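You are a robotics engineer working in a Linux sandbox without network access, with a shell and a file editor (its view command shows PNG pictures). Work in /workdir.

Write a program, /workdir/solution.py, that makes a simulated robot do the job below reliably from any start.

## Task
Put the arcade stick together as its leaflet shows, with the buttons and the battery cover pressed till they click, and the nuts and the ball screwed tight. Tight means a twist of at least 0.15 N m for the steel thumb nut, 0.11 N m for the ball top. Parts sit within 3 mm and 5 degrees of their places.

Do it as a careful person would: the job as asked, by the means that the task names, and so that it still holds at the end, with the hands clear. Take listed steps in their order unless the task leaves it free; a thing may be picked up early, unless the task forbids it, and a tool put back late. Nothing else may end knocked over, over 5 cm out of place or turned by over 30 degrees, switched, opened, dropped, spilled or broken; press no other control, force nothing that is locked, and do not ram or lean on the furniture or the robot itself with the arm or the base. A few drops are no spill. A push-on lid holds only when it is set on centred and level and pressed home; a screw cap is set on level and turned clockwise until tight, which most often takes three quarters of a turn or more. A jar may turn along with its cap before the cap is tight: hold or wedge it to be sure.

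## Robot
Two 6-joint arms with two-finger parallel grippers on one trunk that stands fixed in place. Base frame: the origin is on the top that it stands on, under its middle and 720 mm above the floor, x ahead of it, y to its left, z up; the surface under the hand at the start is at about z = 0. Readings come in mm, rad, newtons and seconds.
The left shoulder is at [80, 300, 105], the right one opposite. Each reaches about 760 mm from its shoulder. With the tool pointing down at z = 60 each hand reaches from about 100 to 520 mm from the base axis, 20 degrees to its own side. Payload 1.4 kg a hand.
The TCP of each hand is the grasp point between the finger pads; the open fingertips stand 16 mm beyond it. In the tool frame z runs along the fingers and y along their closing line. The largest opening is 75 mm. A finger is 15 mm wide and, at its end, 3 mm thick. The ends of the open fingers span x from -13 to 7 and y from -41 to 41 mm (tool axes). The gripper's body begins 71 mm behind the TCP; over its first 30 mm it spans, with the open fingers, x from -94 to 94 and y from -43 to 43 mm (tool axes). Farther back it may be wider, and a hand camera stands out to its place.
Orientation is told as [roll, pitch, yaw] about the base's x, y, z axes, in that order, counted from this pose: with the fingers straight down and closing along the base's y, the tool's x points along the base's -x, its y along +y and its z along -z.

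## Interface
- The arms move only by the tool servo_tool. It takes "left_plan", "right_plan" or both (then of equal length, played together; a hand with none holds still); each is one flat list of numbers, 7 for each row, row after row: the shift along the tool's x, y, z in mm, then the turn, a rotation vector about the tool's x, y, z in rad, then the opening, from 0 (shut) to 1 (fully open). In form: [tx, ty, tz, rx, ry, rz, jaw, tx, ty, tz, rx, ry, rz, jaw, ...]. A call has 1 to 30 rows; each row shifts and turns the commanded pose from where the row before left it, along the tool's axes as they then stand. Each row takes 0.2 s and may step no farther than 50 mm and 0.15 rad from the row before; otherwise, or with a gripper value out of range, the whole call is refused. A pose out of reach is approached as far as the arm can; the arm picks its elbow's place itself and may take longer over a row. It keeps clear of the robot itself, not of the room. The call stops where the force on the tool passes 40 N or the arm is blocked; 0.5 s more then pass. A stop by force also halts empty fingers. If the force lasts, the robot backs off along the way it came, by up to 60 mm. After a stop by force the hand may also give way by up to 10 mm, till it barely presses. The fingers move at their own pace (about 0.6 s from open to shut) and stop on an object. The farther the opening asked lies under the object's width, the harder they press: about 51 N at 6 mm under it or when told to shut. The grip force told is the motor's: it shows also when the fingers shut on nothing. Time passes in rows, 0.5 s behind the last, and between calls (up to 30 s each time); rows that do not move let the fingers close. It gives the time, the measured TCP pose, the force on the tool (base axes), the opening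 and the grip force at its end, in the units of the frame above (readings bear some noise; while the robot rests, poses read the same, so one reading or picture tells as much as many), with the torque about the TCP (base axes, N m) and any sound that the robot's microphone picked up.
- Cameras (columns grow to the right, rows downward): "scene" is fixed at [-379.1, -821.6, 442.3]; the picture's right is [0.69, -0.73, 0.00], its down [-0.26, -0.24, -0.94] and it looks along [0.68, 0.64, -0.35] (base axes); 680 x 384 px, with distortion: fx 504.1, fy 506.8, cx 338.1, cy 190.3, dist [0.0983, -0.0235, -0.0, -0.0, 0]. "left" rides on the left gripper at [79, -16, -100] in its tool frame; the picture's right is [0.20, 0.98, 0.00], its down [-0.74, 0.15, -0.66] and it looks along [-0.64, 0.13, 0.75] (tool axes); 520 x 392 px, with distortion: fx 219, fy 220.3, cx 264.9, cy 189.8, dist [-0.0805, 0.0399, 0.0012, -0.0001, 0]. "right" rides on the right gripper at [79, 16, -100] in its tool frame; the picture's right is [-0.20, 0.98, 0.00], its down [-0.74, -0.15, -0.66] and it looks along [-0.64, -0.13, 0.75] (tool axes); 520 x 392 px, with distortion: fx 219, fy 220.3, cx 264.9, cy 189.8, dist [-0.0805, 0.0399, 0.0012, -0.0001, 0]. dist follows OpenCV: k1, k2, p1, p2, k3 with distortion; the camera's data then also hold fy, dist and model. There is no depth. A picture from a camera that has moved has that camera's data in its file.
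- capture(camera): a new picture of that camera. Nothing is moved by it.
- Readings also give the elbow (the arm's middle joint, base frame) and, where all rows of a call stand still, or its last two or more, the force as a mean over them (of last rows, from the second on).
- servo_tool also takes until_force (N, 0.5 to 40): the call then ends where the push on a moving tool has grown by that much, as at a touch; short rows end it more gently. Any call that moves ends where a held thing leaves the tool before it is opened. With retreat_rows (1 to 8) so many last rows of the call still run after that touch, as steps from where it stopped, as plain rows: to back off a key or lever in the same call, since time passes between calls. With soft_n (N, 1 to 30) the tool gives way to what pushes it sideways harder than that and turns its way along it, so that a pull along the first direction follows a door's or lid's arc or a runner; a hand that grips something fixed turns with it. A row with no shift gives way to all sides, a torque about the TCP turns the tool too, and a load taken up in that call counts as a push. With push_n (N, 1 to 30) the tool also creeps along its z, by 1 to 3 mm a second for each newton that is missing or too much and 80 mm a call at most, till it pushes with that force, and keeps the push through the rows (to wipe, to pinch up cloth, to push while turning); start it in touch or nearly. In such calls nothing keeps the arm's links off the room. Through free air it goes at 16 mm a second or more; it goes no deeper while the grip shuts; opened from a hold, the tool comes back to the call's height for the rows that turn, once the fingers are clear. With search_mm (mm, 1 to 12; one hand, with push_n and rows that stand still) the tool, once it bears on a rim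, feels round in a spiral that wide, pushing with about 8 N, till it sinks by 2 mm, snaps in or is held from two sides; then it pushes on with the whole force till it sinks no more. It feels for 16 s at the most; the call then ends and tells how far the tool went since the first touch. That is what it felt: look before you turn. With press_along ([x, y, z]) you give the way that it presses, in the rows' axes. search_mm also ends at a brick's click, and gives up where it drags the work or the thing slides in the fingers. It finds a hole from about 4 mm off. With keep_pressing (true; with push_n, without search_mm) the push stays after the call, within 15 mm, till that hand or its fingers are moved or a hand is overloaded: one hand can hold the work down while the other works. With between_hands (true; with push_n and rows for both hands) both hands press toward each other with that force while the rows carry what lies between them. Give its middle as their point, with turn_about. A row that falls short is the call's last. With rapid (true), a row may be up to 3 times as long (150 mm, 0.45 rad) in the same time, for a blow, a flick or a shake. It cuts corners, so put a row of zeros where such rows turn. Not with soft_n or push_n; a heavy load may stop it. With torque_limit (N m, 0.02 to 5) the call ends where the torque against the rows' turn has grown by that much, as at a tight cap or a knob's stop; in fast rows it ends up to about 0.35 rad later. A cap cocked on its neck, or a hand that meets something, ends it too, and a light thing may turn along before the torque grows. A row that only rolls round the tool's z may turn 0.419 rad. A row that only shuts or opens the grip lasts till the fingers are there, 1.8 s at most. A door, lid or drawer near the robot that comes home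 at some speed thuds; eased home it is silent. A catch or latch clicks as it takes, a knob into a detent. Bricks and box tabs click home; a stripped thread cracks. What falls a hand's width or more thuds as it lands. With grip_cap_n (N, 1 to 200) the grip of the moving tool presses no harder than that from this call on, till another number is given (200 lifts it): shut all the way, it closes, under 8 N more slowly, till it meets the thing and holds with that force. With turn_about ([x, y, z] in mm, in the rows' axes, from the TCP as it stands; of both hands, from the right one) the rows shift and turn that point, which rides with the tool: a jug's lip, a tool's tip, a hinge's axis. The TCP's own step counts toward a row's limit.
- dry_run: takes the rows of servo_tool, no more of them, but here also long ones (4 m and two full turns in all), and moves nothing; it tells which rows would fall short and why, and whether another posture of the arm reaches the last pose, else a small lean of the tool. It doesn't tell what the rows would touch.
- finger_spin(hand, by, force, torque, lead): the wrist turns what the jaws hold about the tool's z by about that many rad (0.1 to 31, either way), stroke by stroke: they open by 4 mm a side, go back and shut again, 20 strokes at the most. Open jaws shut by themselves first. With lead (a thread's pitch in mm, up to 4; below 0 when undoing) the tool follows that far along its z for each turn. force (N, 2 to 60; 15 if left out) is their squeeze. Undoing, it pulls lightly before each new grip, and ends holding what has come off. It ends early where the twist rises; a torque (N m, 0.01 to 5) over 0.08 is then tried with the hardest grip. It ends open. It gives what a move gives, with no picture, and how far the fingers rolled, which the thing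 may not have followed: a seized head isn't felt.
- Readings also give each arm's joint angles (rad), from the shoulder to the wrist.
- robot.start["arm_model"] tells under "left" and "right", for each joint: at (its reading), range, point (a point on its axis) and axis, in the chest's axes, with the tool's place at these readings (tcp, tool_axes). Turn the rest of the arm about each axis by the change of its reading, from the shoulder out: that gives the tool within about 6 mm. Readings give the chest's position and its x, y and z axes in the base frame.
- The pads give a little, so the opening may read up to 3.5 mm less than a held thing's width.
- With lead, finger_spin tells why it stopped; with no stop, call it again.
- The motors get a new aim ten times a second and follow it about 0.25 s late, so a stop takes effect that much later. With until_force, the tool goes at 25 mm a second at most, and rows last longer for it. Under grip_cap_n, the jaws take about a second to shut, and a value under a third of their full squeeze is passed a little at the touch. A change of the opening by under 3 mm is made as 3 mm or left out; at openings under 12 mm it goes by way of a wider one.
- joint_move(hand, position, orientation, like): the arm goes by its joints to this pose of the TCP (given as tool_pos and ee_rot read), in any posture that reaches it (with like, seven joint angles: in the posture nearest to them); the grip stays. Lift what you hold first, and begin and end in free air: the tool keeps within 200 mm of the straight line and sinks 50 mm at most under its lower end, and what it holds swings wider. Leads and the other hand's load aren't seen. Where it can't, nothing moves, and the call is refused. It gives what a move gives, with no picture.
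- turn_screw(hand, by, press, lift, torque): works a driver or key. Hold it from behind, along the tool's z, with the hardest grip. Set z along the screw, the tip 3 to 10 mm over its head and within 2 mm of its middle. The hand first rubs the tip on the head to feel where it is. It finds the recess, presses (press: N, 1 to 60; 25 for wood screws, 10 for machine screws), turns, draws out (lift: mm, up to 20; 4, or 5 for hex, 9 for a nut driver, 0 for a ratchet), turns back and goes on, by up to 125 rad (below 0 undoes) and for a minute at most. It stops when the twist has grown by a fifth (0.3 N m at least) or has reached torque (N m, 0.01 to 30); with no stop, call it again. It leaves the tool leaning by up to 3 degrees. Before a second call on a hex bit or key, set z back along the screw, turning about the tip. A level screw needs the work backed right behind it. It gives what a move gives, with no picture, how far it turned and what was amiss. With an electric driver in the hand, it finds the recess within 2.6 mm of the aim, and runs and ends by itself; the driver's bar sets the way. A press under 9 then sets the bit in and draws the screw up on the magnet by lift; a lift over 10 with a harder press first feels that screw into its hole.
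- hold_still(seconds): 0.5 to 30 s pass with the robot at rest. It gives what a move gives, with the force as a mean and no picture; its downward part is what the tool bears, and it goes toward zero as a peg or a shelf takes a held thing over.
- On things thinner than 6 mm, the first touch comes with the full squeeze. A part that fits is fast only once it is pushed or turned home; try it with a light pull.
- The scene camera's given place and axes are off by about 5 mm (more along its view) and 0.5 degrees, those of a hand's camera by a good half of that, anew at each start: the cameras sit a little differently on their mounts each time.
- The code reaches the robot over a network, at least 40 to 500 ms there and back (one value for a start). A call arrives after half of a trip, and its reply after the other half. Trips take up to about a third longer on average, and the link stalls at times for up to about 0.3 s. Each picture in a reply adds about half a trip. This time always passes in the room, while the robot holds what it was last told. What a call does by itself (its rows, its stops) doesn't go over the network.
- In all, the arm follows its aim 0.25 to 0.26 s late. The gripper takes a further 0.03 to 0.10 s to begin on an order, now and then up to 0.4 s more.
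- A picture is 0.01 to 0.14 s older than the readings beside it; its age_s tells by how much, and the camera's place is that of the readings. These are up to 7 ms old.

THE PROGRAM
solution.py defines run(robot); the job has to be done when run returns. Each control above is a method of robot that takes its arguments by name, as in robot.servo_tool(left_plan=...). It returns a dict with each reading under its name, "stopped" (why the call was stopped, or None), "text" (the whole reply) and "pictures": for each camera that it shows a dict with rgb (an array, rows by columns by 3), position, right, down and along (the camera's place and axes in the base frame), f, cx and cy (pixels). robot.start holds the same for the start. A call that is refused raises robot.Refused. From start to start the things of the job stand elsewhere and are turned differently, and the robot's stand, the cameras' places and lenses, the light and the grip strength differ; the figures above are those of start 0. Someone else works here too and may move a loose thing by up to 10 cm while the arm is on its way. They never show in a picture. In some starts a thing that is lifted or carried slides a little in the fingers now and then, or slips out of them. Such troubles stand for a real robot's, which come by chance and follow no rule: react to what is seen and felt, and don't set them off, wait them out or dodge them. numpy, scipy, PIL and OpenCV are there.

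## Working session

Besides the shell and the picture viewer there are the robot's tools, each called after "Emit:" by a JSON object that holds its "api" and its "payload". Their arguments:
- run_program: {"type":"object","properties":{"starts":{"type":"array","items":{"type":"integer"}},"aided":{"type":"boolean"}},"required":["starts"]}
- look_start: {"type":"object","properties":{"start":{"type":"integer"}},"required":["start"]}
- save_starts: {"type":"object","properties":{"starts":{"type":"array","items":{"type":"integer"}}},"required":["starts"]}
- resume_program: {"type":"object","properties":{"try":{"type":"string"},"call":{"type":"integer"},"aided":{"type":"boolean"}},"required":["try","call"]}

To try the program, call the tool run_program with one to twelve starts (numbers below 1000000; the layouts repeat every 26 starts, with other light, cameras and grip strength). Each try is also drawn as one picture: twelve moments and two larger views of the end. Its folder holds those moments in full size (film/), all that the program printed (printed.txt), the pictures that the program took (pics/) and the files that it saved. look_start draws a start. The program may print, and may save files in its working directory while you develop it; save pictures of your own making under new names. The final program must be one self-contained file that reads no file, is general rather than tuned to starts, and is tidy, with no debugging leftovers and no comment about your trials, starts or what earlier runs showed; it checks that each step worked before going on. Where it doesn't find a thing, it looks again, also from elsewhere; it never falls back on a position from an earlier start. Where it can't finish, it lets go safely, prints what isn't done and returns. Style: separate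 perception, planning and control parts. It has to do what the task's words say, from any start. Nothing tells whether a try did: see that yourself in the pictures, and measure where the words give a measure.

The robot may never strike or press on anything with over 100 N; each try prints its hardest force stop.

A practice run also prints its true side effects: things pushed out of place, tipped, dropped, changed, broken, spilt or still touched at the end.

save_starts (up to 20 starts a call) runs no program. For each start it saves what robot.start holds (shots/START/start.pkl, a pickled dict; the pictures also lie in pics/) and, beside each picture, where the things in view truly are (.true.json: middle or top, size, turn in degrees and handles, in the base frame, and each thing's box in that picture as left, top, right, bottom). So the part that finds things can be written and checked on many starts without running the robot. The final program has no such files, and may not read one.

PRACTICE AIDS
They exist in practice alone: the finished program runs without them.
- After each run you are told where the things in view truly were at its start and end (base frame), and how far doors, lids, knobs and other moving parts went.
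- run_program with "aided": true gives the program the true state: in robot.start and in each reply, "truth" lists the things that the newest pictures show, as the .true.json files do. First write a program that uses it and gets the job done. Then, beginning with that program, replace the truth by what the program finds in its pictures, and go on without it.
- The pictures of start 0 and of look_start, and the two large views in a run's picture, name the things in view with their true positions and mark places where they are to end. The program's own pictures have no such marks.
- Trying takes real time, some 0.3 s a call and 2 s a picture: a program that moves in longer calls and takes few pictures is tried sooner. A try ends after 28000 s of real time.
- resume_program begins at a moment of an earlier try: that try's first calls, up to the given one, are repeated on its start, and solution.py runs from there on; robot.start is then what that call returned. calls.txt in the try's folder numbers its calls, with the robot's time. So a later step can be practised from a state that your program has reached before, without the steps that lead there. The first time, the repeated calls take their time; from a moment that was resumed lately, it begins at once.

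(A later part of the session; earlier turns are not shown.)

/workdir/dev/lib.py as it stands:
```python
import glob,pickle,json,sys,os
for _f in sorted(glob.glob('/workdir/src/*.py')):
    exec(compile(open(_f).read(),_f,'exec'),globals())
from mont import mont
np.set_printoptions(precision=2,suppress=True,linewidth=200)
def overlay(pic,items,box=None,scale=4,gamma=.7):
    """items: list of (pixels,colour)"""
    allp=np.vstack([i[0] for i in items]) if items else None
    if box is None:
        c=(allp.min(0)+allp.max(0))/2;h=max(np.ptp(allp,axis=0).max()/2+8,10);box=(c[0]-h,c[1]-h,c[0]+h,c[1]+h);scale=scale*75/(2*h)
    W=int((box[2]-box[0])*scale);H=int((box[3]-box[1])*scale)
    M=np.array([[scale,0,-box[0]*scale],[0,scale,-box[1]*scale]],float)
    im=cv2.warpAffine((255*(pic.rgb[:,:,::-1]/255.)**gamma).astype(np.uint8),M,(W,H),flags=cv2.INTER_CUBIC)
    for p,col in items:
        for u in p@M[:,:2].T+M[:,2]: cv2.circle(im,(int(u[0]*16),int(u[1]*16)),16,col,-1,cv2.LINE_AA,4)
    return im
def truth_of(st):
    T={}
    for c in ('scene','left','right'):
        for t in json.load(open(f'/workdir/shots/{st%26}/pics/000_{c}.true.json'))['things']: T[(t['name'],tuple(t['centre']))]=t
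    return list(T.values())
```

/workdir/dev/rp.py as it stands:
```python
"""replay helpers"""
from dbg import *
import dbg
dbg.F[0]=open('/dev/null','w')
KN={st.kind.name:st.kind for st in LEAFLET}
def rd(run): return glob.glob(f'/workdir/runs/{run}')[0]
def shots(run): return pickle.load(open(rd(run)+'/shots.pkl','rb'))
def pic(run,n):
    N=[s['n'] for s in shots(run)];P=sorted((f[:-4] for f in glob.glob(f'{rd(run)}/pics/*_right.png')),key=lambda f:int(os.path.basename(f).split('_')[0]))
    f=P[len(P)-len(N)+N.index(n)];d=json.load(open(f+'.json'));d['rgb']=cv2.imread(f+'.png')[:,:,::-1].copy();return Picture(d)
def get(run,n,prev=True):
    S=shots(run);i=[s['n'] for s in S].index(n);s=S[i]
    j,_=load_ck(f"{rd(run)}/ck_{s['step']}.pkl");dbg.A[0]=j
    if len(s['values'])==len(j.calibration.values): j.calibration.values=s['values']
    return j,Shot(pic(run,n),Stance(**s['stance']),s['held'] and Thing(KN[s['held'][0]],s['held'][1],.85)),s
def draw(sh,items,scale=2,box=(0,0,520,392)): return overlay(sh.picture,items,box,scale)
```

```bash
cd /workdir; cat src/40_planner.py src/50_arm.py src/55_hand.py
```

```text
# ======================================================================== planning

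TRAVEL_HEIGHT = 148.0
MOST_LEAN = 40 * DEG
DRAG = 70.0
RELOCATION = 20.0   # the cost of setting a part down elsewhere for a better grip
STRAIGHT_ELBOW = np.arctan2(FOREARM[1], FOREARM[0])
NEAR_FOOT = 235.0
ARM_BASE = np.vstack([*(block(*FOOT_PLATE, (0, z), ARM_FOOT[:2]).lid for z in (30, 60)),
                      *(lathe([(48, z)], ARM_FOOT[:2], sides=24).points for z in range(70, 165, 15))])

# The sweep over the table: bearing from the arm's foot (degrees), distance, and the hand's roll (degrees).
SWEEP = ((-28, 170, -62), (-15, 300, -55), (-22, 330, 10), (-30, 230, 25), (10, 200, 0),
         (12, 325, 0), (40, 345, -20), (45, 320, 40), (58, 240, -35), (56, 225, 40))
# Views of the case: x and y from its middle, height, the hand's yaw and lean (degrees), and the opening.
CASE_VIEWS = ((-20, 90, 150, -40, 0, 75), (-50, -40, 165, 20, 0, 75), (-10, -110, 160, 70, 0, 0),
              (50, -10, 120, 100, 0, 40), (10, 0, 125, 0, 0, 0), (-30, -10, 130, 0, 25, 75),
              (-20, 10, 110, 20, 15, 0), (50, -10, 120, -70, 0, 75))


def bearing(tool):
    return np.arctan2(tool[1, 3] - ARM_FOOT[1], tool[0, 3] - ARM_FOOT[0])


def reach(tool):
    return apart(tool, shift(*ARM_FOOT))


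def outward(tool, by):
    return shift(by * np.cos(bearing(tool)), by * np.sin(bearing(tool))) @ tool


def hand_pose(point, yaw, lean=0.0):
    """The tool at a point with the fingers down, leaned about their closing line toward the camera."""
    return upright(*point, yaw) @ turn(1, -lean) @ FINGERS_DOWN


def pinch_pose(point, depth, yaw, lean):
    """The tool with its pads on a point. However it leans, its fingertips end so far under that."""
    beyond = (depth - FINGER_SECTIONS[0][1] * abs(np.sin(lean))) / np.cos(lean)
    return hand_pose(point, yaw, lean) @ shift(z=beyond - FINGER_TIP)


def grasp_pose(kind, yaw, lean=0.0):
    """The tool in a standing part's frame."""
    return pinch_pose((0, 0, kind.grip_height), kind.grip_depth, yaw, lean)


def poised(held):
    """The tool with its part resting at the origin, as nearly upright as the hand can lean."""
    grasp, lean = inverse(held.pose), np.arctan2(held.pose[0, 2], -held.pose[2, 2])
    excess = lean - np.clip(lean, -MOST_LEAN, MOST_LEAN)
    return held.kind.resting(nudge(np.r_[0, 0, 0, -excess * grasp[:3, 1]])) @ grasp


def shortfall(value, wanted, scale):
    return (max(0.0, wanted - value) / scale) ** 2


class Planner:
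    """Chooses poses of the tool that the arm reaches with ease and that keep the hand off other things."""

    def __init__(self, scene, arm):
        self.scene, self.calibration, self.arm = scene, scene.calibration, arm

    # ------------------------------------------------------------------ judging a pose

    def strain(self, tool):
        """Grows toward the joints' limits and a straight elbow; infinite out of reach."""
        joints = self.calibration.joints(tool)
        room, bend = joint_room(joints), joints[2] - STRAIGHT_ELBOW
        return np.inf if room < 0.04 or bend < 0.25 else shortfall(room, 0.2, 0.1) + shortfall(bend, 0.9, 0.2)

    def obstacles(self, near, but=None):
        """Points on all that stands round a place."""
        points = np.vstack([self.scene.clutter, *(carry(pose, piece.lid) for piece, pose in self.scene.standing(but))])
        return points[np.linalg.norm(points[:, :2] - near[:2, 3], axis=1) < 240]

    @staticmethod
    def clearance(tool, opening, obstacles):
        """How near the hand comes to anything that stands higher than its fingertips."""
        points = obstacles[obstacles[:, 2] > carry(tool, [0, 0, FINGER_TIP])[2] - 1]
        pieces = hand_pieces(opening) + [(CAMERA_MOUNT, np.eye(4)), (WRIST, np.eye(4))]
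        return min(piece.distance(carry(inverse(tool @ pose), points)).min(initial=np.inf) for piece, pose in pieces)

    def foot_room(self, tool):
        """About how near the hand comes to its own arm's foot."""
        return self.clearance(tool, 50, ARM_BASE) if reach(tool) < NEAR_FOOT + 40 else np.inf

    def cost(self, tool, rise, opening, obstacles):
        """Of working at a pose, which the tool must reach straight down from so much higher."""
        strain = max(self.strain(tool), self.strain(shift(z=rise) @ tool))
        clearance = self.clearance(tool, opening, obstacles) if strain < np.inf else -np.inf
        room = self.foot_room(tool) if clearance > -3 else -np.inf
        if room < -10:
            return np.inf
        roll = wrap(yaw_of(tool @ FINGERS_DOWN) - bearing(tool))
        return strain + 0.2 * roll ** 2 + shortfall(clearance, 14, 3.5) + shortfall(room, 20, 12)

    def cheapest(self, options, opening=lambda tool: None, depth=0.0):
        """Of (cost, pose) pairs, the best pose that the robot lets the tool reach and press so far down from."""
        for cost, tool in sorted(options, key=lambda option: option[0]):
            if cost == np.inf:
                break
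            if reach(tool) > NEAR_FOOT:
                return tool
            poses = self.route(self.arm.tool, tool) + [shift(z=-depth) @ outward(tool, -4)]
            joints = [self.calibration.joints(pose) for pose in poses]
            if min(map(joint_room, joints)) > 0 and self.arm.may_pass(joints, opening(tool)):
                return tool
        raise Trouble("the hand finds no way to a place")

    # ------------------------------------------------------------------ getting about

    def raised(self, tool, height):
        """The tool at another height, leaned back as far as the arm needs; near its foot it may stay lower."""
        frame, room = upright(*tool[:3, 3], bearing(tool)), min(10.0, self.foot_room(tool)) - 2
        for z in np.arange(height, min(tool[2, 3], height - 45), -10):
            poses = (shift(z=z - tool[2, 3]) @ frame @ turn(1, -lean) @ inverse(frame) @ tool
                     for lean in np.arange(0, 50, 2) * DEG)
            pose = next((pose for pose in poses if self.strain(pose) < np.inf), None)
            if pose is not None and self.foot_room(pose) > room:
                return pose
        return tool

    def route(self, start, goal):
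        """Straight up, across at a safe height and well away from the arm's foot, and straight down."""
        def column(tool):
            heights = [*np.arange(tool[2, 3] + 20, TRAVEL_HEIGHT - 10, 30), max(TRAVEL_HEIGHT, tool[2, 3])]
            poses = [self.raised(tool, height) for height in heights]
            if across and reach(tool) < NEAR_FOOT - 35:
                poses.append(self.raised(outward(poses[-1], NEAR_FOOT - 25 - reach(tool)), heights[-1]))
            return poses
        across = apart(start, goal) > 25 or abs(wrap(yaw_of(start @ FINGERS_DOWN) - yaw_of(goal @ FINGERS_DOWN))) > 0.4
        return column(start) + column(goal)[::-1] + [goal]

    def sweep(self):
        poses = [hand_pose((upright(*ARM_FOOT[:2], 0, swing * DEG) @ [distance, 0, 155, 1])[:3], (swing + roll) * DEG)
                 for swing, distance, roll in SWEEP]
        return [self.raised(pose, pose[2, 3]) for pose in poses]

    def case_views(self):
        middle = self.calibration.case()[:2, 3]
        return [(self.raised(hand_pose((*middle + (x, y), z), yaw * DEG, lean * DEG), z), opening)
                for x, y, z, yaw, lean, opening in CASE_VIEWS]

    def views_of(self, place):
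        """Up to four poses from which the camera looks at a place from different sides."""
        poses = [self.raised(upright(*place[:2, 3], TRAVEL_HEIGHT, bearing(place) + roll) @ shift(-30) @ FINGERS_DOWN,
                             TRAVEL_HEIGHT) for roll in np.arange(-105, 106, 35) * DEG]
        poses = [pose for pose in poses if self.cost(pose, 0, 0, self.obstacles(pose)) < 15]
        return poses[::1 + len(poses) // 6][:4]

    # ------------------------------------------------------------------ handling parts

    def _placings(self, step, held):
        case, kind = self.calibration.case(), step.kind
        obstacles = self.obstacles(case @ shift(*step.place))
        tools = [case @ upright(*step.place, step.seat, yaw) @ inverse(held)
                 for yaw in np.arange(0, 2 * np.pi - 0.01, kind.period or 15 * DEG)]
        return [(self.cost(tool, step.entry - step.seat + 12, kind.width(inverse(held)) + 10, obstacles), tool)
                for tool in tools]

    def placing_cost(self, step, held):
        return np.inf if step.kind.awkward(inverse(held)) else min(cost for cost, _ in self._placings(step, held))

    def placing(self, step, held):
        """The part's best yaw on the case; held is its pose in the tool's frame."""
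        tool = self.cheapest(self._placings(step, held), depth=22.0 if step.clicks else 8.0)
        return yaw_of(inverse(self.calibration.case()) @ tool @ held)

    def grasp(self, thing, step):
        """The best pose of the tool in a part's frame, for taking it up and for setting it in.

        If need be it is an awkward one that only does to move the part elsewhere."""
        @cache
        def afterwards(yaw, lean):
            return min(self.placing_cost(step, inverse(grasp_pose(kind, yaw, lean))), RELOCATION)
        kind, obstacles, options = thing.kind, self.obstacles(thing.pose, thing), []
        ends = (0, -1, 1) if len(kind.grip_widths) > 1 and reach(thing.pose) < NEAR_FOOT else (0,)
        for lean, yaw, end in product(np.arange(-32, 41, 8) * DEG, np.arange(0, 360, 15) * DEG, ends):
            grasp = grasp_pose(kind, yaw, lean)
            grasp = shift(*end * kind.leeway(grasp)) @ grasp if end else grasp
            skew, opening = kind.skew(grasp), kind.opening(grasp)
            if skew < 35 * DEG and opening > kind.width(grasp) + 7:
                cost = self.cost(thing.pose @ grasp, kind.rise + 10, opening, obstacles)
                if cost < np.inf:
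                    cost += 10 * skew + (RELOCATION + 1 if end else afterwards(yaw if kind.period else 0.0, lean))
                    options.append((cost + (lean / 0.3) ** 2 + 1.5 * (opening > 62), thing.pose @ grasp))
        back = inverse(thing.pose)
        return back @ self.cheapest(options, lambda tool: kind.opening(back @ tool))

    def waist_grasp(self, thing):
        """The tool's pose and opening to take a fallen part square to its sides, as nearly from its top as can be."""
        def opening(tool):
            return min(np.ptp(corners @ tool[:3, 1]) + 14, FULL_OPENING)
        kind, obstacles, options = thing.kind, self.obstacles(thing.pose), []
        corners, waist = carry(thing.pose, kind.corners), carry(thing.pose, [0, 0, kind.waist])
        depth = min(9.0, waist[2] - corners[:, 2].min() - 2.5)
        for yaw, lean in product(np.arange(0, 360, 5) * DEG, np.linspace(-MOST_LEAN, MOST_LEAN, 9)):
            tool = pinch_pose(waist, depth, yaw, lean)
            grasp = inverse(thing.pose) @ tool
            askew = max(abs(grasp[2, 1]), np.abs(grasp[:2, 1]).min() if len(kind.grip_widths) > 1 else 0.0)
            if askew < 0.25:
                off_top = tilt_of(grasp @ FINGERS_DOWN)
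                options.append((self.cost(tool, 45, opening(tool), obstacles) + 40 * askew + off_top / (4 * DEG), tool))
        tool = self.cheapest(options, opening)
        return tool, opening(tool)

    def drag(self, thing):
        """How shut fingertips, pressed on its top, slide a part into the open: the tool's first pose, and its shift."""
        obstacles = self.obstacles(thing.pose, thing)
        around = np.vstack([obstacles, ARM_BASE]) * [1, 1, 0] + [0, 0, 1]

        def merit(way):
            poses = [shift(*share * way) @ thing.pose for share in np.linspace(0, 1, 7)]
            rooms = [min(piece.distance(carry(inverse(pose), around)).min() for piece in thing.kind.solids)
                     for pose in poses]
            return 4 * min(*rooms, 8) + min(rooms[-1], 40) - abs(reach(poses[-1]) - 300) / 2
        way = max((DRAG * turn(2, angle)[:2, 0] for angle in np.arange(0, 360, 7.5) * DEG), key=merit)
        top = carry(thing.pose, [0, 0, thing.kind.height])
        tools = [hand_pose(top, yaw, lean) @ shift(z=-FINGER_TIP)
                 for yaw, lean in product(np.arange(0, 360, 10) * DEG, np.arange(-16, 33, 8) * DEG)]
        return self.cheapest([(sum(self.cost(shift(*share * way) @ tool, 15, 0, obstacles) for share in (0, 0.5, 1))
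                               + (tilt_of(tool @ FINGERS_DOWN) / 0.15) ** 2, tool) for tool in tools], lambda _: 0), way

    def parking(self, held):
        """The best pose of the tool for setting the held part down on a bare patch of the table."""
        here, pose, options = self.arm.tool, poised(held), []
        for spot in (shift(*at) for at in self.scene.bare):
            obstacles = self.obstacles(spot)
            room = np.linalg.norm(obstacles[:, :2] - spot[:2, 3], axis=1).min(initial=np.inf) - held.kind.radius
            if room > 8 and 200 < reach(spot) < 430:
                extra = shortfall(room, 35, 12) + apart(spot, here) / 150
                tools = spot @ turn(2, np.arange(0, 360, 60) * DEG) @ pose
                options += [(self.cost(tool, 20, self.arm.width + 14, obstacles) + extra, tool) for tool in tools]
        return self.cheapest(options)

    def stroke(self, kind, seat):
        """The widest turn that the hand can make round a screwed part: its middle pose, and half its angle."""
        obstacles, runs, pitch = self.obstacles(seat), [[]], 3.5 * DEG
        for roll in np.arange(126 * DEG, -127 * DEG, -pitch):
            tool = shift(*seat[:3, 3]) @ grasp_pose(kind, bearing(seat) + roll)
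            if (self.strain(tool) < 1.5 and self.foot_room(tool) > 15
                    and self.clearance(tool, kind.width(tool) + 8, obstacles) > 4):
                runs[-1].append(tool)
            else:
                runs.append([])
        run = max(runs, key=len)
        if len(run) < 15:
            raise Trouble(f"there is no room to turn the {kind.name}")
        return run[len(run) // 2], (len(run) - 1) // 2 * pitch


# ========================================================================= control

class Arm:
    """Moves the right arm by its joints, and makes up for their friction and softness."""
    DEAD_BAND = np.array([5, 10, 10, 9, 8, 6]) * 1e-3
    STIFFNESS = np.array([80, 80, 80, 10, 10, 10]) * 1e3

    def __init__(self, robot, calibration):
        self.robot, self.calibration = robot, calibration
        self.clicks = 0
        self._take(robot.start)
        self.aim, self.opening = self.joints.copy(), min(self.width, FULL_OPENING)
        self.bias, self.dead_band = np.zeros(6), self.DEAD_BAND.copy()
        self.idle_force = 4.0   # what the force reads in free air

    def _take(self, reply):
        self.reply, self.rests = reply, False
        self.joints, self.width = read_joints(reply), reply["right_width"]
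        self.force, self.twist = np.array(reply["right_contact_force"], float), reply["right_wrist_torque"][2]
        self._listen(reply)

    def _listen(self, reply):
        self.clicks += "snap" in reply["text"]
        return reply

    @property
    def stance(self):
        return Stance(self.joints, np.clip((self.aim - self.bias - self.joints) / self.dead_band, -1, 1), self.width)

    @property
    def tool(self):
        return self.calibration.tool(self.joints, self.stance.drive)

    def _plan(self, aims):
        poses = tool_at(np.vstack([self.aim, *aims]))
        rows = np.c_[step_of(inverse(poses[:-1]) @ poses[1:]), np.full(len(aims), self.opening / FULL_OPENING)]
        return rows.round(6).ravel().tolist()

    def send(self, aims, opening=None, **options):
        """Plays one row for each aim; tells why it was stopped, if it was."""
        self.opening = self.opening if opening is None else float(np.clip(opening, 0, FULL_OPENING))
        for first in range(0, len(aims), 30):
            part = aims[first:first + 30]
            self._take(self.robot.servo_tool(right_plan=self._plan(part), **options))
            self.aim = part[-1]
            stopped = self.reply["stopped"] or ("out of reach" if "out of reach" in self.reply["text"] else None)
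            if stopped:
                self.aim, self.bias = self.joints.copy(), np.zeros(6)
                return stopped
        return None

    def may_pass(self, waypoints, opening=None):
        """Asks the robot whether the arm keeps clear of itself; it judges by the opening as that stands."""
        if opening is not None and abs(opening - self.opening) > 3:
            self.grip(opening)
        aims = [self.aim]
        for goal in waypoints:
            aims += list(np.linspace(aims[-1], goal + self.bias, int(np.abs(goal - aims[-1]).max() / 0.6) + 2)[1:])
        return "fall short" not in self.robot.dry_run(right_plan=self._plan(aims[1:][-30:]))["text"]

    @staticmethod
    def _between(start, end, pace):
        """Rows along a straight line of the joints, no more than the pace apart."""
        poses = tool_at(np.linspace(start, end, 9))
        steps = step_of(inverse(poses[:-1]) @ poses[1:])
        size = 8 * max(np.linalg.norm(steps[:, :3], axis=1).max() / pace,
                       np.linalg.norm(steps[:, 3:], axis=1).max() / 0.14)
        return list(np.linspace(start, end, int(size) + 2)[1:])

    def _wind_up(self, joints, push):
        """How far the aim must lie beyond the joints for the tool to push down with a force."""
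        return -push * jacobian(lambda q: tool_at(q)[2, 3], joints) / self.STIFFNESS

    def move(self, waypoints, opening=None, pace=40.0, push=0.0, touching=False, **options):
        """Goes through joint readings, and at the last of them pushes down with a force."""
        wanted, aims = self.joints, [self.aim]
        for goal in waypoints:
            start, way = wanted, np.clip((goal - wanted) / 0.003, -1, 1)
            for wanted in self._between(start, goal, pace):
                aims += self._between(aims[-1], wanted + self.bias + way * self.dead_band, 45.0)
        if push:
            aims += self._between(aims[-1], aims[-1] + self._wind_up(wanted, push), 8.0)
        before = self.joints
        stopped = self.send(aims[1:], opening, **options)
        if stopped or touching or push:
            return stopped
        self.rest()
        force, usual = np.linalg.norm(self.force), self.idle_force
        self.idle_force += 0.1 * (force - usual)
        if force > 8 + 2.5 * usual:
            return "something is in the way"
        lag, moved = self.aim - self.joints, (self.joints - before) * way > 0.003
        surprise = moved * (lag - way * self.dead_band - self.bias)
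        self.dead_band = np.clip(self.dead_band + 0.08 * surprise * way, 0.002, 0.04)
        self.bias = np.clip(self.bias + 0.45 * surprise, lag - 1.2 * self.dead_band, lag + 1.2 * self.dead_band)
        return None

    def rest(self):
        """Waits till the arm has stopped swaying."""
        for _ in range(6):
            if not self.rests:
                before = self.joints
                self._take(self.robot.hold_still(seconds=0.5))
                self.rests = np.abs(self.joints - before).max() < 0.002

    def relax(self):
        """Takes the load off whatever the tool bears on."""
        self.move([self.joints], touching=True)

    def grip(self, opening, **options):
        return self.send([self.aim], opening, **options)

    def capture(self):
        self.rest()
        return Picture(self._listen(self.robot.capture(camera="right"))["pictures"]["right"])


class Hand:
    """Takes the tool through poses of the world, and feels what it meets."""
    SQUEEZE = 40.0
    TIGHT = 0.32    # N m; about twice what the task asks, since the joints' friction shows in the reading

    def __init__(self, arm, planner):
        self.arm, self.planner, self.held = arm, planner, None

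    def shoot(self):
        return Shot(self.arm.capture(), self.arm.stance, self.held)

    def go(self, poses, **options):
        """Tells whether the move was ended by the torque limit."""
        joints = [self.arm.calibration.joints(pose) for pose in poses]
        if min(map(joint_room, joints)) < 0:
            raise Trouble("a place is out of reach")
        return self._check(self.arm.move(joints, **options))

    def _check(self, stopped):
        if self.held and ("left the tool" in (stopped or "") or self.arm.width < 0.5 * self.held.kind.grip_widths[0]):
            name, self.held = self.held.kind.name, None
            raise Lost(f"the {name} slipped out of the fingers")
        if stopped and "torque" not in stopped:
            raise Trouble(f"the arm was stopped ({stopped})")
        return bool(stopped)

    def travel(self, goal, **options):
        self.go(self.planner.route(self.arm.tool, goal), **options)

    def glide(self, goal, pace=12.0, **options):
        """Goes along a straight line."""
        start = self.arm.tool
        step = step_of(inverse(start) @ goal)
        parts = int(max(np.linalg.norm(step[:3]) / 12, np.linalg.norm(step[3:]) / 0.12)) + 1
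        self.go([start @ nudge(step * (i + 1) / parts) for i in range(parts)], pace=pace, **options)

    def rise(self, by, **options):
        self.go([self.planner.raised(self.arm.tool, self.arm.tool[2, 3] + by * share) for share in (0.3, 0.6, 1.0)],
                pace=12.0, **options)

    def miss(self, goal):
        """How far the fingertips are beside and above where they should be."""
        x, y, z = carry(self.arm.tool, [0, 0, FINGER_TIP]) - carry(goal, [0, 0, FINGER_TIP])
        return np.hypot(x, y), z

    def settle(self, goal, beside, above, tries=4, **options):
        """Goes to a pose, and again till the fingertips are that near to it."""
        self.glide(goal, 8.0, **options)
        for _ in range(tries):
            if (np.abs(self.miss(goal)) < (beside, above)).all():
                break
            self.glide(goal, 3.0)

    def shut(self, kind, grasp, squeeze=SQUEEZE):
        """Tells whether the fingers met something as wide as that part."""
        self.arm.grip(0, grip_cap_n=squeeze)
        return -3.5 - 25 * kind.skew(grasp) < self.arm.width - kind.width(grasp) < 1.5 + 8 * kind.skew(grasp)

    def let_go(self, margin=10.0):
        """Takes the load off the part and opens."""
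        self.held = None
        self.arm.relax()
        self.arm.grip(self.arm.width + margin)

    def feel_in(self, inside):
        """Lowers the held part to just under a pose; tells whether it got there."""
        self.glide(shift(z=-4.5) @ inside, 4.0, touching=True)
        if 0 <= self.miss(inside)[1] < 2.5:
            self.press(6)
        return self.miss(inside)[1] < 0

    def comes_off(self):
        """Pulls lightly at the held part; tells whether it rose, or else has caught on a thread."""
        goal = shift(z=8) @ self.arm.tool
        self.glide(goal, 4.0, touching=True)
        if self.miss(goal)[1] > -6 or self.arm.force[2] > -2.5:
            return True
        self.arm.relax()
        return False

    def press(self, force):
        self._check(self.arm.move([self.arm.joints], push=force))

    def rolled(self, middle):
        return step_of(inverse(middle) @ self.arm.tool)[5]

    def roll(self, middle, angle, **options):
        """Turns about the axis of a pose, till the tool stands so far clockwise of it."""
        now = self.rolled(middle)
        return self.go([middle @ turn(2, a) for a in np.linspace(now, angle, int(abs(angle - now) / 0.13) + 2)[1:]],
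                       **options)

    def turn_till_tight(self, kind, middle, half, most):
        """Screws a part down stroke by stroke, and then in small steps till it is tight; gives the turns made."""
        drag, turned, stiff = [0.05], 0.0, False
        if abs(self.rolled(middle)) > half:
            self.travel(shift(z=kind.rise + 12) @ middle @ turn(2, -half))
            self.settle(shift(z=kind.rise + 8) @ middle @ turn(2, -half), 1.5, 2.5)
        while turned < 2 * np.pi * most:
            self.roll(shift(z=1) @ middle, -half)
            self.settle(middle @ turn(2, -half), 1.5, 1.2, 2)
            if not self.shut(kind, middle, 200.0 if stiff else 25.0):
                raise Trouble(f"the {kind.name} is not on its thread")
            if stiff:
                for angle in np.arange(4, 46, 3.5) * DEG:
                    self.go([middle @ turn(2, angle - half)], touching=True)
                    if self.arm.twist - np.median(drag) > self.TIGHT:
                        self.let_go(8.0)
                        return turned / (2 * np.pi)
                stiff = False
            else:
                stiff = self.roll(shift(z=-1) @ middle, half, touching=True, torque_limit=0.12)
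                drag += [] if stiff else [self.arm.twist]
            turned += self.rolled(middle) + half
            self.let_go(8.0)
        raise Trouble(f"the {kind.name} does not get tight")
```

```bash
cd /workdir/dev; cat t44.py; OMP_NUM_THREADS=1 python t44.py 041_start7 r4 168 43 5 20 898 901 904 907; ls -la ../tmp/o.png; cp ../tmp/o.png ../tmp/nut_down.png; cat drop.py; cat dbg.py
```

```text
"""crops round a world point: run ck x y z half shots"""
from rp import *
a=sys.argv;run=a[1];S={s['n']:s for s in shots(run)};j,_=load_ck(f'{rd(run)}/ck_{a[2]}.pkl');dbg.A[0]=j;P=np.array(list(map(float,a[3:6])));ims=[]
for n in map(int,a[7:]):
    v=j.scene.view(Shot(pic(run,n),Stance(**S[n]['stance'])));u=v.sight(P[None])[0][0];h=float(a[6])*219/np.linalg.norm(v.camera[:3,3]-P)
    ims.append(cv2.resize(overlay(v.picture,[(np.zeros((0,2)),(0,0,0))],(u[0]-h,u[1]-h,u[0]+h,u[1]+h),300/(2*h)+1e-6),(300,300)))
cv2.imwrite(os.environ.get('O','/workdir/tmp/o.png'),np.hstack(ims))
-rw-r--r-- 1 agent agent 256895 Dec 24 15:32 ../tmp/o.png
"""practice only: lets parts fall in mid-carry, to try the recovery"""
from dbg import *
import dbg
def let_fall(j,step,rng):
    hand,arm=j.hand,j.arm
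    yaw=j.planner.placing(step,hand.held.pose);goal=j.calibration.case()@upright(*step.place,step.entry+20,yaw)@inverse(hand.held.pose)
    W=[j.calibration.joints(p) for p in j.planner.route(arm.tool,j.planner.raised(goal,max(TRAVEL_HEIGHT,goal[2,3])))]
    aims=[arm.aim]
    for w in W: aims+=arm._between(aims[-1],w+arm.bias,40.)
    aims=aims[1:31];k=int(rng.integers(min(4,len(aims)-1),len(aims)));aims=aims[:k+2]
    P=np.array(arm._plan(aims)).reshape(-1,7);P[k:,6]=min(1,(arm.width+8)/75)
    arm._take(arm.robot.servo_tool(right_plan=P.ravel().tolist()));arm.aim=aims[-1];arm.opening=P[-1,6]*75
    if arm.reply['stopped']: arm.aim,arm.bias=arm.joints.copy(),np.zeros(6)
    hand.held=None;log('  DROPPED row',k,'of',len(aims),fmt(arm.tool));arm.grip(0);arm.rest()
def go(robot,p=0.6,last=15,only=None):
    rng=np.random.default_rng(int(abs(robot.start['right_tool_pos'][0])*1000));todo={i for i in range(16) if rng.random()<p} if only is None else set(only)
    ins=Assembly.insert;dbg.LAST[0]=last
    def insert(s,st):
        i=LEAFLET.index(st)
        if i in todo:
            todo.remove(i);let_fall(s,st,rng);raise Lost(f'practice: {i} {st.kind.name} slipped')
        return ins(s,st)
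    Assembly.insert=insert
    rec=Assembly.recover;mo=Assembly.mount
    class Skip(Exception): pass
    def recover(s,k):
        try: rec(s,k)
        except Lost: raise
        except Trouble as t:
            log('  GAVEUP recover',t);print('GAVEUP',t)
            if s.hand.held: s.put_away()
            raise Skip
    def mount(s,st):
        try: mo(s,st)
        except Skip:
            if st.kind is JOYSTICK: raise Trouble('no joystick')
    Assembly.recover=recover;Assembly.mount=mount
    dbg.go(robot)
"""debug wrapper: logs, checkpoints, resume"""
import lib,time,io,traceback
from lib import *
F=[None];N=[0];SH=[];TRUTH=[None];A=[None]
def log(*a):
    if F[0] is None: F[0]=open('debug.txt','a')
    print(*a,file=F[0],flush=True)
lib.log=log
class Rob:
    def __init__(s,r): s.r=r;s.start=r.start;s.Refused=r.Refused
    def __getattr__(s,n):
        f=getattr(s.r,n)
        def g(**k):
            x=f(**k);N[0]+=1
            if n=='capture': TRUTH[0]=x.get('truth')
            return x
        return g
import re
def notes(r): return [l for l in r['text'].split('\n') if l and not re.match(r'(left_|right_|chest|clock|truth|right joints allow|left joints allow)',l)]
D=[0]
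def wrap_(cls,name,after=None,before=None):
    f=getattr(cls,name)
    def g(s,*a,**k):
        if before: before(s,*a,**k)
        r=f(s,*a,**k)
        if after: after(s,r,*a,**k)
        return r
    setattr(cls,name,g)
def fmt(P): return f"{P[:3,3].round(1)} yaw {yaw_of(P)/DEG:.1f} tilt {tilt_of(P)/DEG:.1f}"
def fmth(P): return f"{P[:3,3].round(2)} axis {(P[:3,2]/DEG).round(1)[:2]}"
def a_send(s,r,aims,opening=None,**k):
    T=s.tool;x=''
    j=A[0]
    if j and j.hand.held and j.todo and j.calibration.knows_case:
        d=inverse(j.calibration.case()@shift(*j.todo[0].place))@T@j.hand.held.pose
        if np.hypot(*d[:2,3])<15: x=f' part {d[:3,3].round(1)}'
    log(f"    #{N[0]} t{s.reply['clock']:.0f} n{len(aims)} tcp {T[:3,3].round(1)} y{yaw_of(T@FINGERS_DOWN)/DEG:.0f} F {s.force} Mz {s.twist} w {s.width} g {s.reply['right_grasp_force']}{x}",k or '',notes(s.reply) or '')
wrap_(Arm,'send',a_send)
def a_shoot(s,r):
    SH.append(dict(n=N[0],stance=r.stance.__dict__,held=r.held and (r.held.kind.name,r.held.pose),values=s.arm.calibration.values.copy(),truth=TRUTH[0],step=len(LEAFLET)-len(A[0].todo)))
    log(f'  shot #{N[0]}')
wrap_(Hand,'shoot',a_shoot)
wrap_(Hand,'settle',lambda s,r,goal,*a,**k:log('  settled %.1f %.1f'%s.miss(goal)))
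wrap_(Hand,'comes_off',lambda s,r:log('  comes_off',r))
wrap_(Hand,'feel_in',lambda s,r,*a,**k:log('  feel_in',r))
wrap_(Scene,'see_case',lambda s,r,sh:log('  case',None if r is None else (step_of(inverse(s.calibration.case())@r)/[1,1,1,DEG,DEG,DEG]).round(2),'places',(len(s.calibration.values)-24)//3))
wrap_(Scene,'see_grasped',lambda s,r,sh,t:log('  grasped',fmth(r.pose),'%.2f'%r.score))
wrap_(Scene,'see_held',lambda s,r,sh:log('  held','same' if r is sh.held else 'SLID '+fmth(r.pose)+' %.2f'%r.score))
wrap_(Scene,'see_mounted',lambda s,r,*a:log('  mounted',r.kind.name,fmt(r.pose),'%.2f'%r.score))
OLD={}
def b_stock(s,*a): OLD.clear();OLD.update({t:t.pose for t in s.loose})
def a_stock(s,r,*a):
    k=A[0].todo[0].kind
    log('  stock',len(s.loose),'/',len(A[0].todo),*[f'NEW {t.kind.name} {t.pose[:2,3].round()} {t.score:.2f};' for t in s.loose if t not in OLD],*[f'LOST {t.kind.name};' for t in OLD if t not in s.loose],*[f'{t.kind.name} d {(t.pose-OLD[t])[:2,3].round(1)};' for t in s.loose if t in OLD and (t.kind is k or apart(t.pose,OLD[t])>3)])
wrap_(Scene,'take_stock',a_stock,b_stock)
def a_grasp(s,r,t,st):
    T=t.pose@r;log('  grasp at',t.pose[:2,3].round(),'roll %.0f lean %.0f clear %.0f strain %.1f'%(wrap(yaw_of(T@FINGERS_DOWN)-bearing(T))/DEG,np.arcsin(r[2,0])/DEG*-1,s.clearance(T,t.kind.width(r)+12,s.obstacles(t.pose,t)),s.strain(T)),'r %.0f foot %.0f skew %.0f'%(reach(T),s.foot_room(T),t.kind.skew(r)/DEG),'off',carry(r,[0,0,FINGER_TIP])[:2].round(),'AWKWARD'*bool(t.kind.awkward(r)))
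wrap_(Planner,'grasp',a_grasp)
wrap_(Planner,'drag',lambda s,r,t:log('  DRAG',t.pose[:2,3].round(),r[1],'roll %.0f tilt %.0f'%(wrap(yaw_of(r[0]@FINGERS_DOWN)-bearing(r[0]))/DEG,tilt_of(r[0]@FINGERS_DOWN)/DEG)))
wrap_(Planner,'stroke',lambda s,r,*a:log('  stroke %.0f'%(2*r[1]/DEG)))
wrap_(Arm,'may_pass',lambda s,r,w,o=None:log('  may_pass',r,'#%d'%N[0],'r %.0f'%reach(tool_at(w[-1])),o))
wrap_(Hand,'turn_till_tight',lambda s,r,*a:log('  turns %.1f'%r))
wrap_(Assembly,'set_down',lambda s,r:log('  SETDOWN',fmt(s.scene.loose[0].pose)))
wrap_(Scene,'traces',lambda s,r,*a:log('  FALL traces',[p[:3,3].round().astype(int).tolist() for p in r[:8]],len(r)))
def fmtf(t): return t and f"{carry(t.pose,[0,0,t.kind.height/2]).round(1)} tilt {tilt_of(t.pose)/DEG:.0f} s {t.score:.2f}"
wrap_(Sighting,'near',lambda s,r,p:log('  FALL near',p[:3,3].round(),'views',len(s.views),'->',fmtf(r),'#%d'%N[0]))
wrap_(Scene,'see_fallen',lambda s,r,*a:log('  FALL seen',fmtf(r)))
wrap_(Planner,'waist_grasp',lambda s,r,t:log('  FALL waist lean %.0f rel %.0f roll %.0f open %.0f'%(tilt_of(r[0]@FINGERS_DOWN)/DEG,tilt_of(inverse(t.pose)@r[0]@FINGERS_DOWN)/DEG,wrap(yaw_of(r[0]@FINGERS_DOWN)-bearing(r[0]))/DEG,r[1])))
def a_put(s,r): log('  FALL put',fmt(r));tell_truth(s)
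wrap_(Assembly,'put_away',a_put)
RC=[0]
def b_rec(s,k): RC[0]+=1;checkpoint(s,f'r{RC[0]}')
wrap_(Assembly,'recover',lambda s,r,k:log('  FALL RECOVERED',k.name),b_rec)
STATIC={}
def _reg():
    for i,st in enumerate(LEAFLET): STATIC[f's{i}']=st;STATIC[f'k{i}']=st.kind
_reg();BYID={id(v):k for k,v in STATIC.items()}
class Pk(pickle.Pickler):
    def persistent_id(s,o): return 'robot' if isinstance(o,Rob) else 'fv' if s.slim and type(o) is list and o and isinstance(o[0],View) else BYID.get(id(o))
def load_ck(path,robot=None):
    class Up(pickle.Unpickler):
        def persistent_load(s,p): return robot if p=='robot' else load_ck(os.path.dirname(path)+'/first_views.pkl') if p=='fv' else STATIC[p]
    return Up(open(path,'rb')).load()
def checkpoint(j,name):
    r=j.arm.reply;j.arm.reply={k:v for k,v in r.items() if k!='pictures'}
    if not os.path.exists('first_views.pkl'):
        import copy;V=[copy.copy(v) for v in j.scene.first_views]
        for v in V: v._plane=None,None,None
        p=Pk(open('first_views.pkl','wb'));p.slim=False;p.dump(V);del p
    p=Pk(open(f'ck_{name}.pkl','wb'));p.slim=True;p.dump((j,N[0]));del p;log(f'CHECKPOINT ck_{name} call {N[0]}')
def truth_line(j):
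    T=TRUTH[0] or [];c=[t for t in T if 'case' in t['name']]
    if c:
        C=upright(*c[0]['centre'][:2],46,c[0]['yaw']*DEG)
        return [(t['name'],carry(inverse(C),t['centre'])[:2].round(1),t['foot_top_z'][0]-46,t['tilt']) for t in T if t['foot_top_z'][0]>5]
def b_mount(s,st):
    i=LEAFLET.index(st);log(f"=== {i} {st.kind.name} t {s.arm.reply['clock']}");checkpoint(s,i);save()
wrap_(Assembly,'mount',None,b_mount)
wrap_(Assembly,'screw',None,lambda s,st,*a:checkpoint(s,f'{LEAFLET.index(st)}s'))
_init=Trouble.__init__
def tell_truth(j):
    for cam in ('scene','right'):
        T=j.arm.robot.r.capture(camera=cam).get('truth') or [];N[0]+=1
        log('  TRUTH',cam,[(t['name'],t['centre'],t['foot_top_z'],t['yaw'],t['tilt']) for t in T if j.todo[0].kind.name.split()[0] in t['name']+' thumb'*('nut' in t['name']) or 'case' in t['name']])
        if cam=='right': SH.append(dict(n=N[0],stance=j.arm.stance.__dict__,held=None,values=j.calibration.values.copy(),truth=T,step=len(LEAFLET)-len(j.todo)))
def t_init(s,*a):
    _init(s,*a);log('  TROUBLE',*a)
    if A[0] and A[0].todo and re.search('slipped|stands|thread|tight|go in|go home|case',a[0]): tell_truth(A[0])
_mount=Assembly.mount
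GO_ON=[True];LAST=[15]
def mount_on(s,st):
    if LEAFLET.index(st)>LAST[0]: return
    try: _mount(s,st)
    except Trouble as t:
        log('  GAVEUP',t);print('GAVEUP',t)
        if st.kind is JOYSTICK or not GO_ON[0]: raise
        if s.hand.held: s.set_down()
Assembly.mount=mount_on
Trouble.__init__=t_init
def save(): pickle.dump(SH,open('shots.pkl','wb'))
def go(robot,ck=None,prep=None):
    rob=Rob(robot);init=Assembly.__init__
    def ini(s,r):
        A[0]=s
        if ck:
            j,N[0]=load_ck(ck,rob);s.__dict__=j.__dict__;s.survey=lambda:None
            if prep: prep(s)
        else: init(s,r)
    Assembly.__init__=ini
    if ck:
        gs=lambda s:{k:v for k,v in s.__dict__.items() if k!='survey'};Assembly.__getstate__=gs
    try: lib.run(rob)
    except BaseException: log(traceback.format_exc());raise
    finally: save();print('clock',A[0].arm.reply['clock'],'calls',N[0])
```

```bash
cd /workdir/dev; O=/workdir/tmp/nut_up.png OMP_NUM_THREADS=1 python t44.py 041_start7 r4 279 53 5 20 785 788; python -c "
import cv2,numpy as np
a=cv2.imread('/workdir/tmp/nut_down.png');b=cv2.imread('/workdir/tmp/nut_up.png');c=np.zeros_like(a);c[:,:b.shape[1]]=b;cv2.imwrite('/workdir/tmp/o.png',np.vstack([a,c]))"; grep -n -i "nut" ../runs/041_start7/debug.txt | head -60
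```

```text
59:  stock 16 / 16 NEW white button [ 339. -544.] 1.00; NEW blue button [ 302. -452.] 0.99; NEW white button [ 478. -505.] 0.99; NEW battery cover [ 245. -434.] 0.99; NEW dust washer [207. -30.] 0.98; NEW battery pack [ 175. -511.] 0.97; NEW thumb nut [281.  51.] 0.97; NEW orange button [ 418. -407.] 0.95; NEW thumb nut [469.  -7.] 0.95; NEW ball top [480. -96.] 0.95; NEW shaft sleeve [412. -12.] 0.94; NEW purple button [ 360. -421.] 0.93; NEW yellow button [ 380. -474.] 0.93; NEW joystick unit [ 452. -221.] 0.88; NEW green button [ 432. -342.] 0.86; NEW red button [ 298. -397.] 0.85;
789:=== 11 thumb nut t 1096.3
794:  stock 5 / 5 thumb nut d [-1.5  1.5]; thumb nut d [-1.5  1.8];
798:  stock 5 / 5 thumb nut d [-0.8 -0.8]; thumb nut d [0. 0.];
812:  TROUBLE the thumb nut slipped out of the fingers
813:  TRUTH scene [('arcade stick case', [296.0, -213.0, 32.0], [0.0, 65.0], -95.0, 0), ('steel thumb nut', [190.0, 61.0, 11.0], [-2.0, 25.0], 179.0, 90), ('steel thumb nut', [478.0, 6.0, 5.0], [0.0, 9.0], -65.0, 0)]
814:  TRUTH right [('arcade stick case', [296.0, -213.0, 32.0], [0.0, 65.0], -95.0, 0), ('steel thumb nut', [192.0, 61.0, 11.0], [-4.0, 26.0], 179.0, 90), ('steel thumb nut', [478.0, 6.0, 5.0], [0.0, 9.0], -65.0, 0)]
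891:  TRUTH scene [('arcade stick case', [296.0, -213.0, 32.0], [0.0, 65.0], -95.0, 0), ('steel thumb nut', [176.0, 49.0, 5.0], [0.0, 9.0], 153.0, 180), ('steel thumb nut', [478.0, 6.0, 5.0], [0.0, 9.0], -65.0, 0)]
892:  TRUTH right [('arcade stick case', [296.0, -213.0, 32.0], [0.0, 65.0], -95.0, 0), ('steel thumb nut', [176.0, 49.0, 5.0], [0.0, 9.0], 153.0, 180), ('steel thumb nut', [478.0, 6.0, 5.0], [0.0, 9.0], -65.0, 0)]
903:  FALL RECOVERED thumb nut
907:  stock 5 / 5 thumb nut d [ 0.2 -0.4]; thumb nut d [0. 0.];
911:  stock 5 / 5 thumb nut d [-1.   0.4]; thumb nut d [0. 0.];
1163:  TROUBLE the thumb nut does not get tight
1164:  TRUTH scene [('arcade stick case', [296.0, -213.0, 32.0], [0.0, 65.0], -95.0, 0), ('steel thumb nut', [251.0, -120.0, 59.0], [54.0, 63.0], 9.0, 180), ('steel thumb nut', [478.0, 6.0, 5.0], [0.0, 9.0], -65.0, 0)]
1165:  TRUTH right [('arcade stick case', [296.0, -213.0, 32.0], [0.0, 65.0], -95.0, 0), ('steel thumb nut', [251.0, -120.0, 59.0], [54.0, 63.0], 9.0, 180), ('steel thumb nut', [478.0, 6.0, 5.0], [0.0, 9.0], -65.0, 0)]
1166:  GAVEUP the thumb nut does not get tight
1167:=== 12 thumb nut t 1841.8
1172:  stock 4 / 4 thumb nut d [ 5.7 -0.1];
1176:  stock 4 / 4 thumb nut d [-2.6 -1.5]; ball top d [-3.7  0.3]; shaft sleeve d [ 3.2 -1. ];
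```

View /workdir/tmp/o.png

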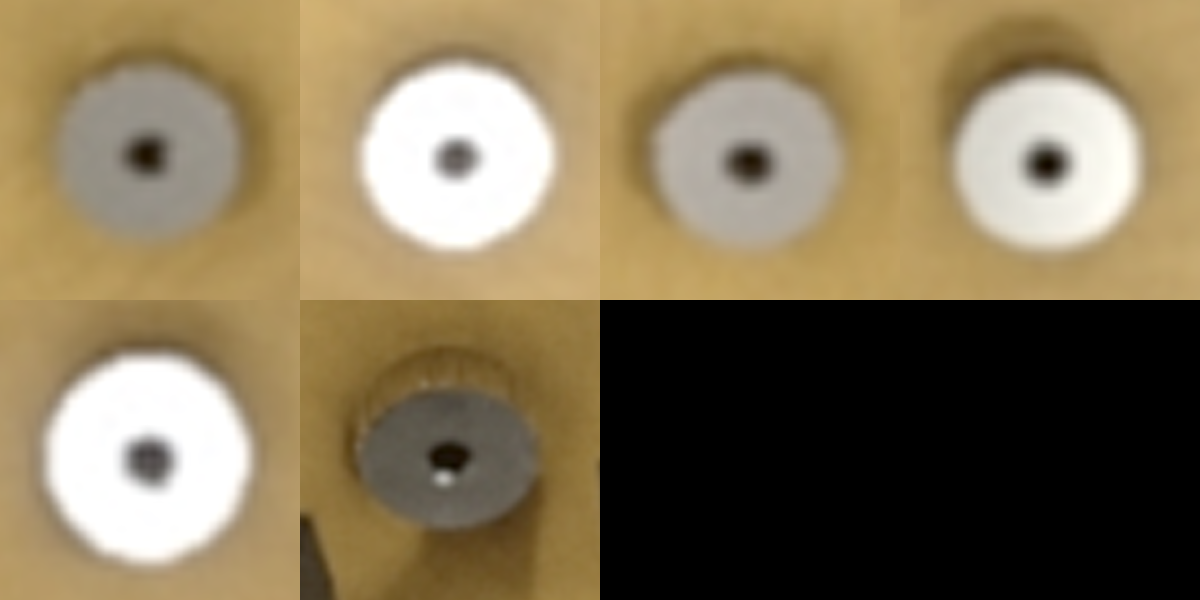

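```bash
cd /workdir; grep -n "=== 1 battery cover" runs/041_start6/debug.txt; awk '/=== 1 battery cover/{f=1} /=== 2 white/{f=0} f' runs/041_start6/debug.txt | cut -c1-330 | head -90
```

```text
235:=== 1 battery cover t 429.8
=== 1 battery cover t 429.8
CHECKPOINT ck_1 call 240
    #241 t431 n1 tcp [ 302.4 -200.4   79.1] y89 F [-0.1 -0.3 -1.1] Mz -0.02 w 50.4 g 0.0  
  may_pass True #242 r 173 50.0
  grasp at [ 198. -410.] roll -61 lean -0 clear 42 strain 0.0 r 176 foot 43 skew 0 off [0. 0.] 
    #243 t438 n30 tcp [ 199.7 -412.1  150.2] y-99 F [ 1.1 -0.2 -0.1] Mz 0.0 w 50.4 g 0.0  
  shot #245
  stock 15 / 15 battery cover d [-0.   0.9];
  may_pass True #246 r 172 50.0
  grasp at [ 198. -409.] roll -62 lean -0 clear 42 strain 0.0 r 176 foot 43 skew 0 off [0. 0.] 
    #247 t442 n6 tcp [ 198.7 -409.9   37.1] y-99 F [0.9 0.8 1.7] Mz -0.02 w 50.4 g 0.0  
  shot #249
  stock 15 / 15 NEW battery cover [ 112. -378.] 0.98; LOST battery cover;
  may_pass False #250 r 89 50.0
  may_pass False #251 r 90 50.0
  may_pass False #252 r 91 50.0
  may_pass False #253 r 92 50.0
  may_pass False #254 r 111 50.0
  may_pass False #255 r 109 50.0
  may_pass False #256 r 110 50.0
  may_pass False #257 r 108 50.0
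  may_pass False #258 r 112 50.0
  may_pass False #259 r 93 50.0
  may_pass False #260 r 75 50.0
  may_pass False #261 r 107 50.0
  may_pass False #262 r 114 50.0
  may_pass False #263 r 74 50.0
  may_pass False #264 r 94 50.0
    #265 t447 n1 tcp [ 197.9 -409.2   36.1] y-99 F [ 0.5 -1.4  0.5] Mz 0.02 w 55.3 g 0.1  
  may_pass False #266 r 90 55.09178354961888
  may_pass False #267 r 107 55.09178354961887
  may_pass False #268 r 91 55.09178354961888
  may_pass False #269 r 90 55.09178354961888
  may_pass False #270 r 91 55.09178354961887
    #271 t449 n1 tcp [ 197.8 -409.1   36. ] y-99 F [0.3 0.4 0. ] Mz 0.01 w 50.4 g 0.2  
  may_pass False #272 r 76 50.0
    #273 t450 n1 tcp [ 197.7 -409.1   35.9] y-99 F [-0.3  0.5  0.2] Mz 0.01 w 55.3 g 0.0  
  may_pass False #274 r 108 55.09178354961887
  may_pass False #275 r 105 55.09178354961887
  may_pass False #276 r 91 55.09178354961888
  may_pass False #277 r 90 55.09178354961887
  may_pass False #278 r 105 55.09178354961888
  may_pass False #279 r 105 55.09178354961888
  may_pass False #280 r 93 55.09178354961887
  may_pass False #281 r 106 55.09178354961888
  may_pass False #282 r 110 55.09178354961887
  may_pass False #283 r 77 55.09178354961888
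  may_pass False #284 r 94 55.09178354961887
  may_pass False #285 r 77 55.09178354961888
  may_pass False #286 r 107 55.09178354961888
  may_pass False #287 r 92 55.09178354961888
  may_pass False #288 r 104 55.09178354961888
  may_pass False #289 r 78 55.09178354961888
  may_pass False #290 r 108 55.09178354961888
    #291 t453 n1 tcp [ 197.8 -408.7   35.6] y-99 F [-0.1  0.5  0.5] Mz 0.0 w 50.4 g 0.1  
  may_pass False #292 r 77 50.0
    #293 t454 n1 tcp [ 197.7 -408.8   35.7] y-100 F [ 0.  -0.3 -0.1] Mz 0.01 w 55.3 g 0.0  
  may_pass False #294 r 109 55.09178354961888
  may_pass False #295 r 79 55.09178354961887
  may_pass False #296 r 93 55.09178354961888
    #297 t456 n1 tcp [ 197.7 -408.6   35.5] y-99 F [0.6 0.2 0.3] Mz 0.01 w 75.0 g 0.1  
  may_pass False #298 r 82 75.0
    #299 t458 n1 tcp [ 197.6 -408.7   35.4] y-100 F [ 1.2 -0.3  0. ] Mz 0.0 w 54.9 g 0.1  
  may_pass False #300 r 78 55.09178354961887
  may_pass False #301 r 81 55.09178354961887
  may_pass False #302 r 79 55.09178354961888
    #303 t459 n1 tcp [ 197.9 -408.5   35.4] y-100 F [-0.6 -0.4  0.3] Mz 0.02 w 75.0 g 0.0  
  may_pass False #304 r 86 75.0
    #305 t460 n1 tcp [ 197.4 -409.1   34.9] y-100 F [ 0.1  0.9 -0.2] Mz 0.01 w 64.0 g 0.0  
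  may_pass False #306 r 90 63.96152422706631
  may_pass False #307 r 91 63.96152422706631
  may_pass False #308 r 103 63.961524227066334
  may_pass False #309 r 93 63.961524227066334
    #310 t462 n1 tcp [ 198.1 -408.7   34.8] y-100 F [-1.1  0.   0.9] Mz 0.01 w 50.2 g 0.0  
  may_pass False #311 r 74 50.0
    #312 t463 n1 tcp [ 197.9 -408.9   34.8] y-100 F [-0.3 -0.1  0. ] Mz 0.0 w 64.2 g 0.1  
  may_pass False #313 r 90 63.96152422706631
    #314 t464 n1 tcp [ 197.8 -408.9   34.7] y-100 F [-0.3  0.5  0.5] Mz -0.01 w 75.0 g 0.1  
  may_pass False #315 r 88 75.0
    #316 t466 n1 tcp [ 197.9 -408.8   34.7] y-100 F [ 0.  -0.8 -0.2] Mz 0.0 w 55.1 g 0.1  
  may_pass False #317 r 79 55.09178354961888
    #318 t467 n1 tcp [ 197.8 -408.9   34.7] y-100 F [0. 0. 1.] Mz 0.0 w 64.0 g 0.1  
  may_pass False #319 r 91 63.96152422706631
  may_pass False #320 r 102 63.961524227066334
  may_pass False #321 r 105 63.961524227066334
  may_pass False #322 r 81 63.96152422706631
  may_pass False #323 r 101 63.96152422706631
  may_pass False #324 r 100 63.96152422706631
  may_pass False #325 r 101 63.96152422706631
  may_pass False #326 r 91 63.961524227066334
```

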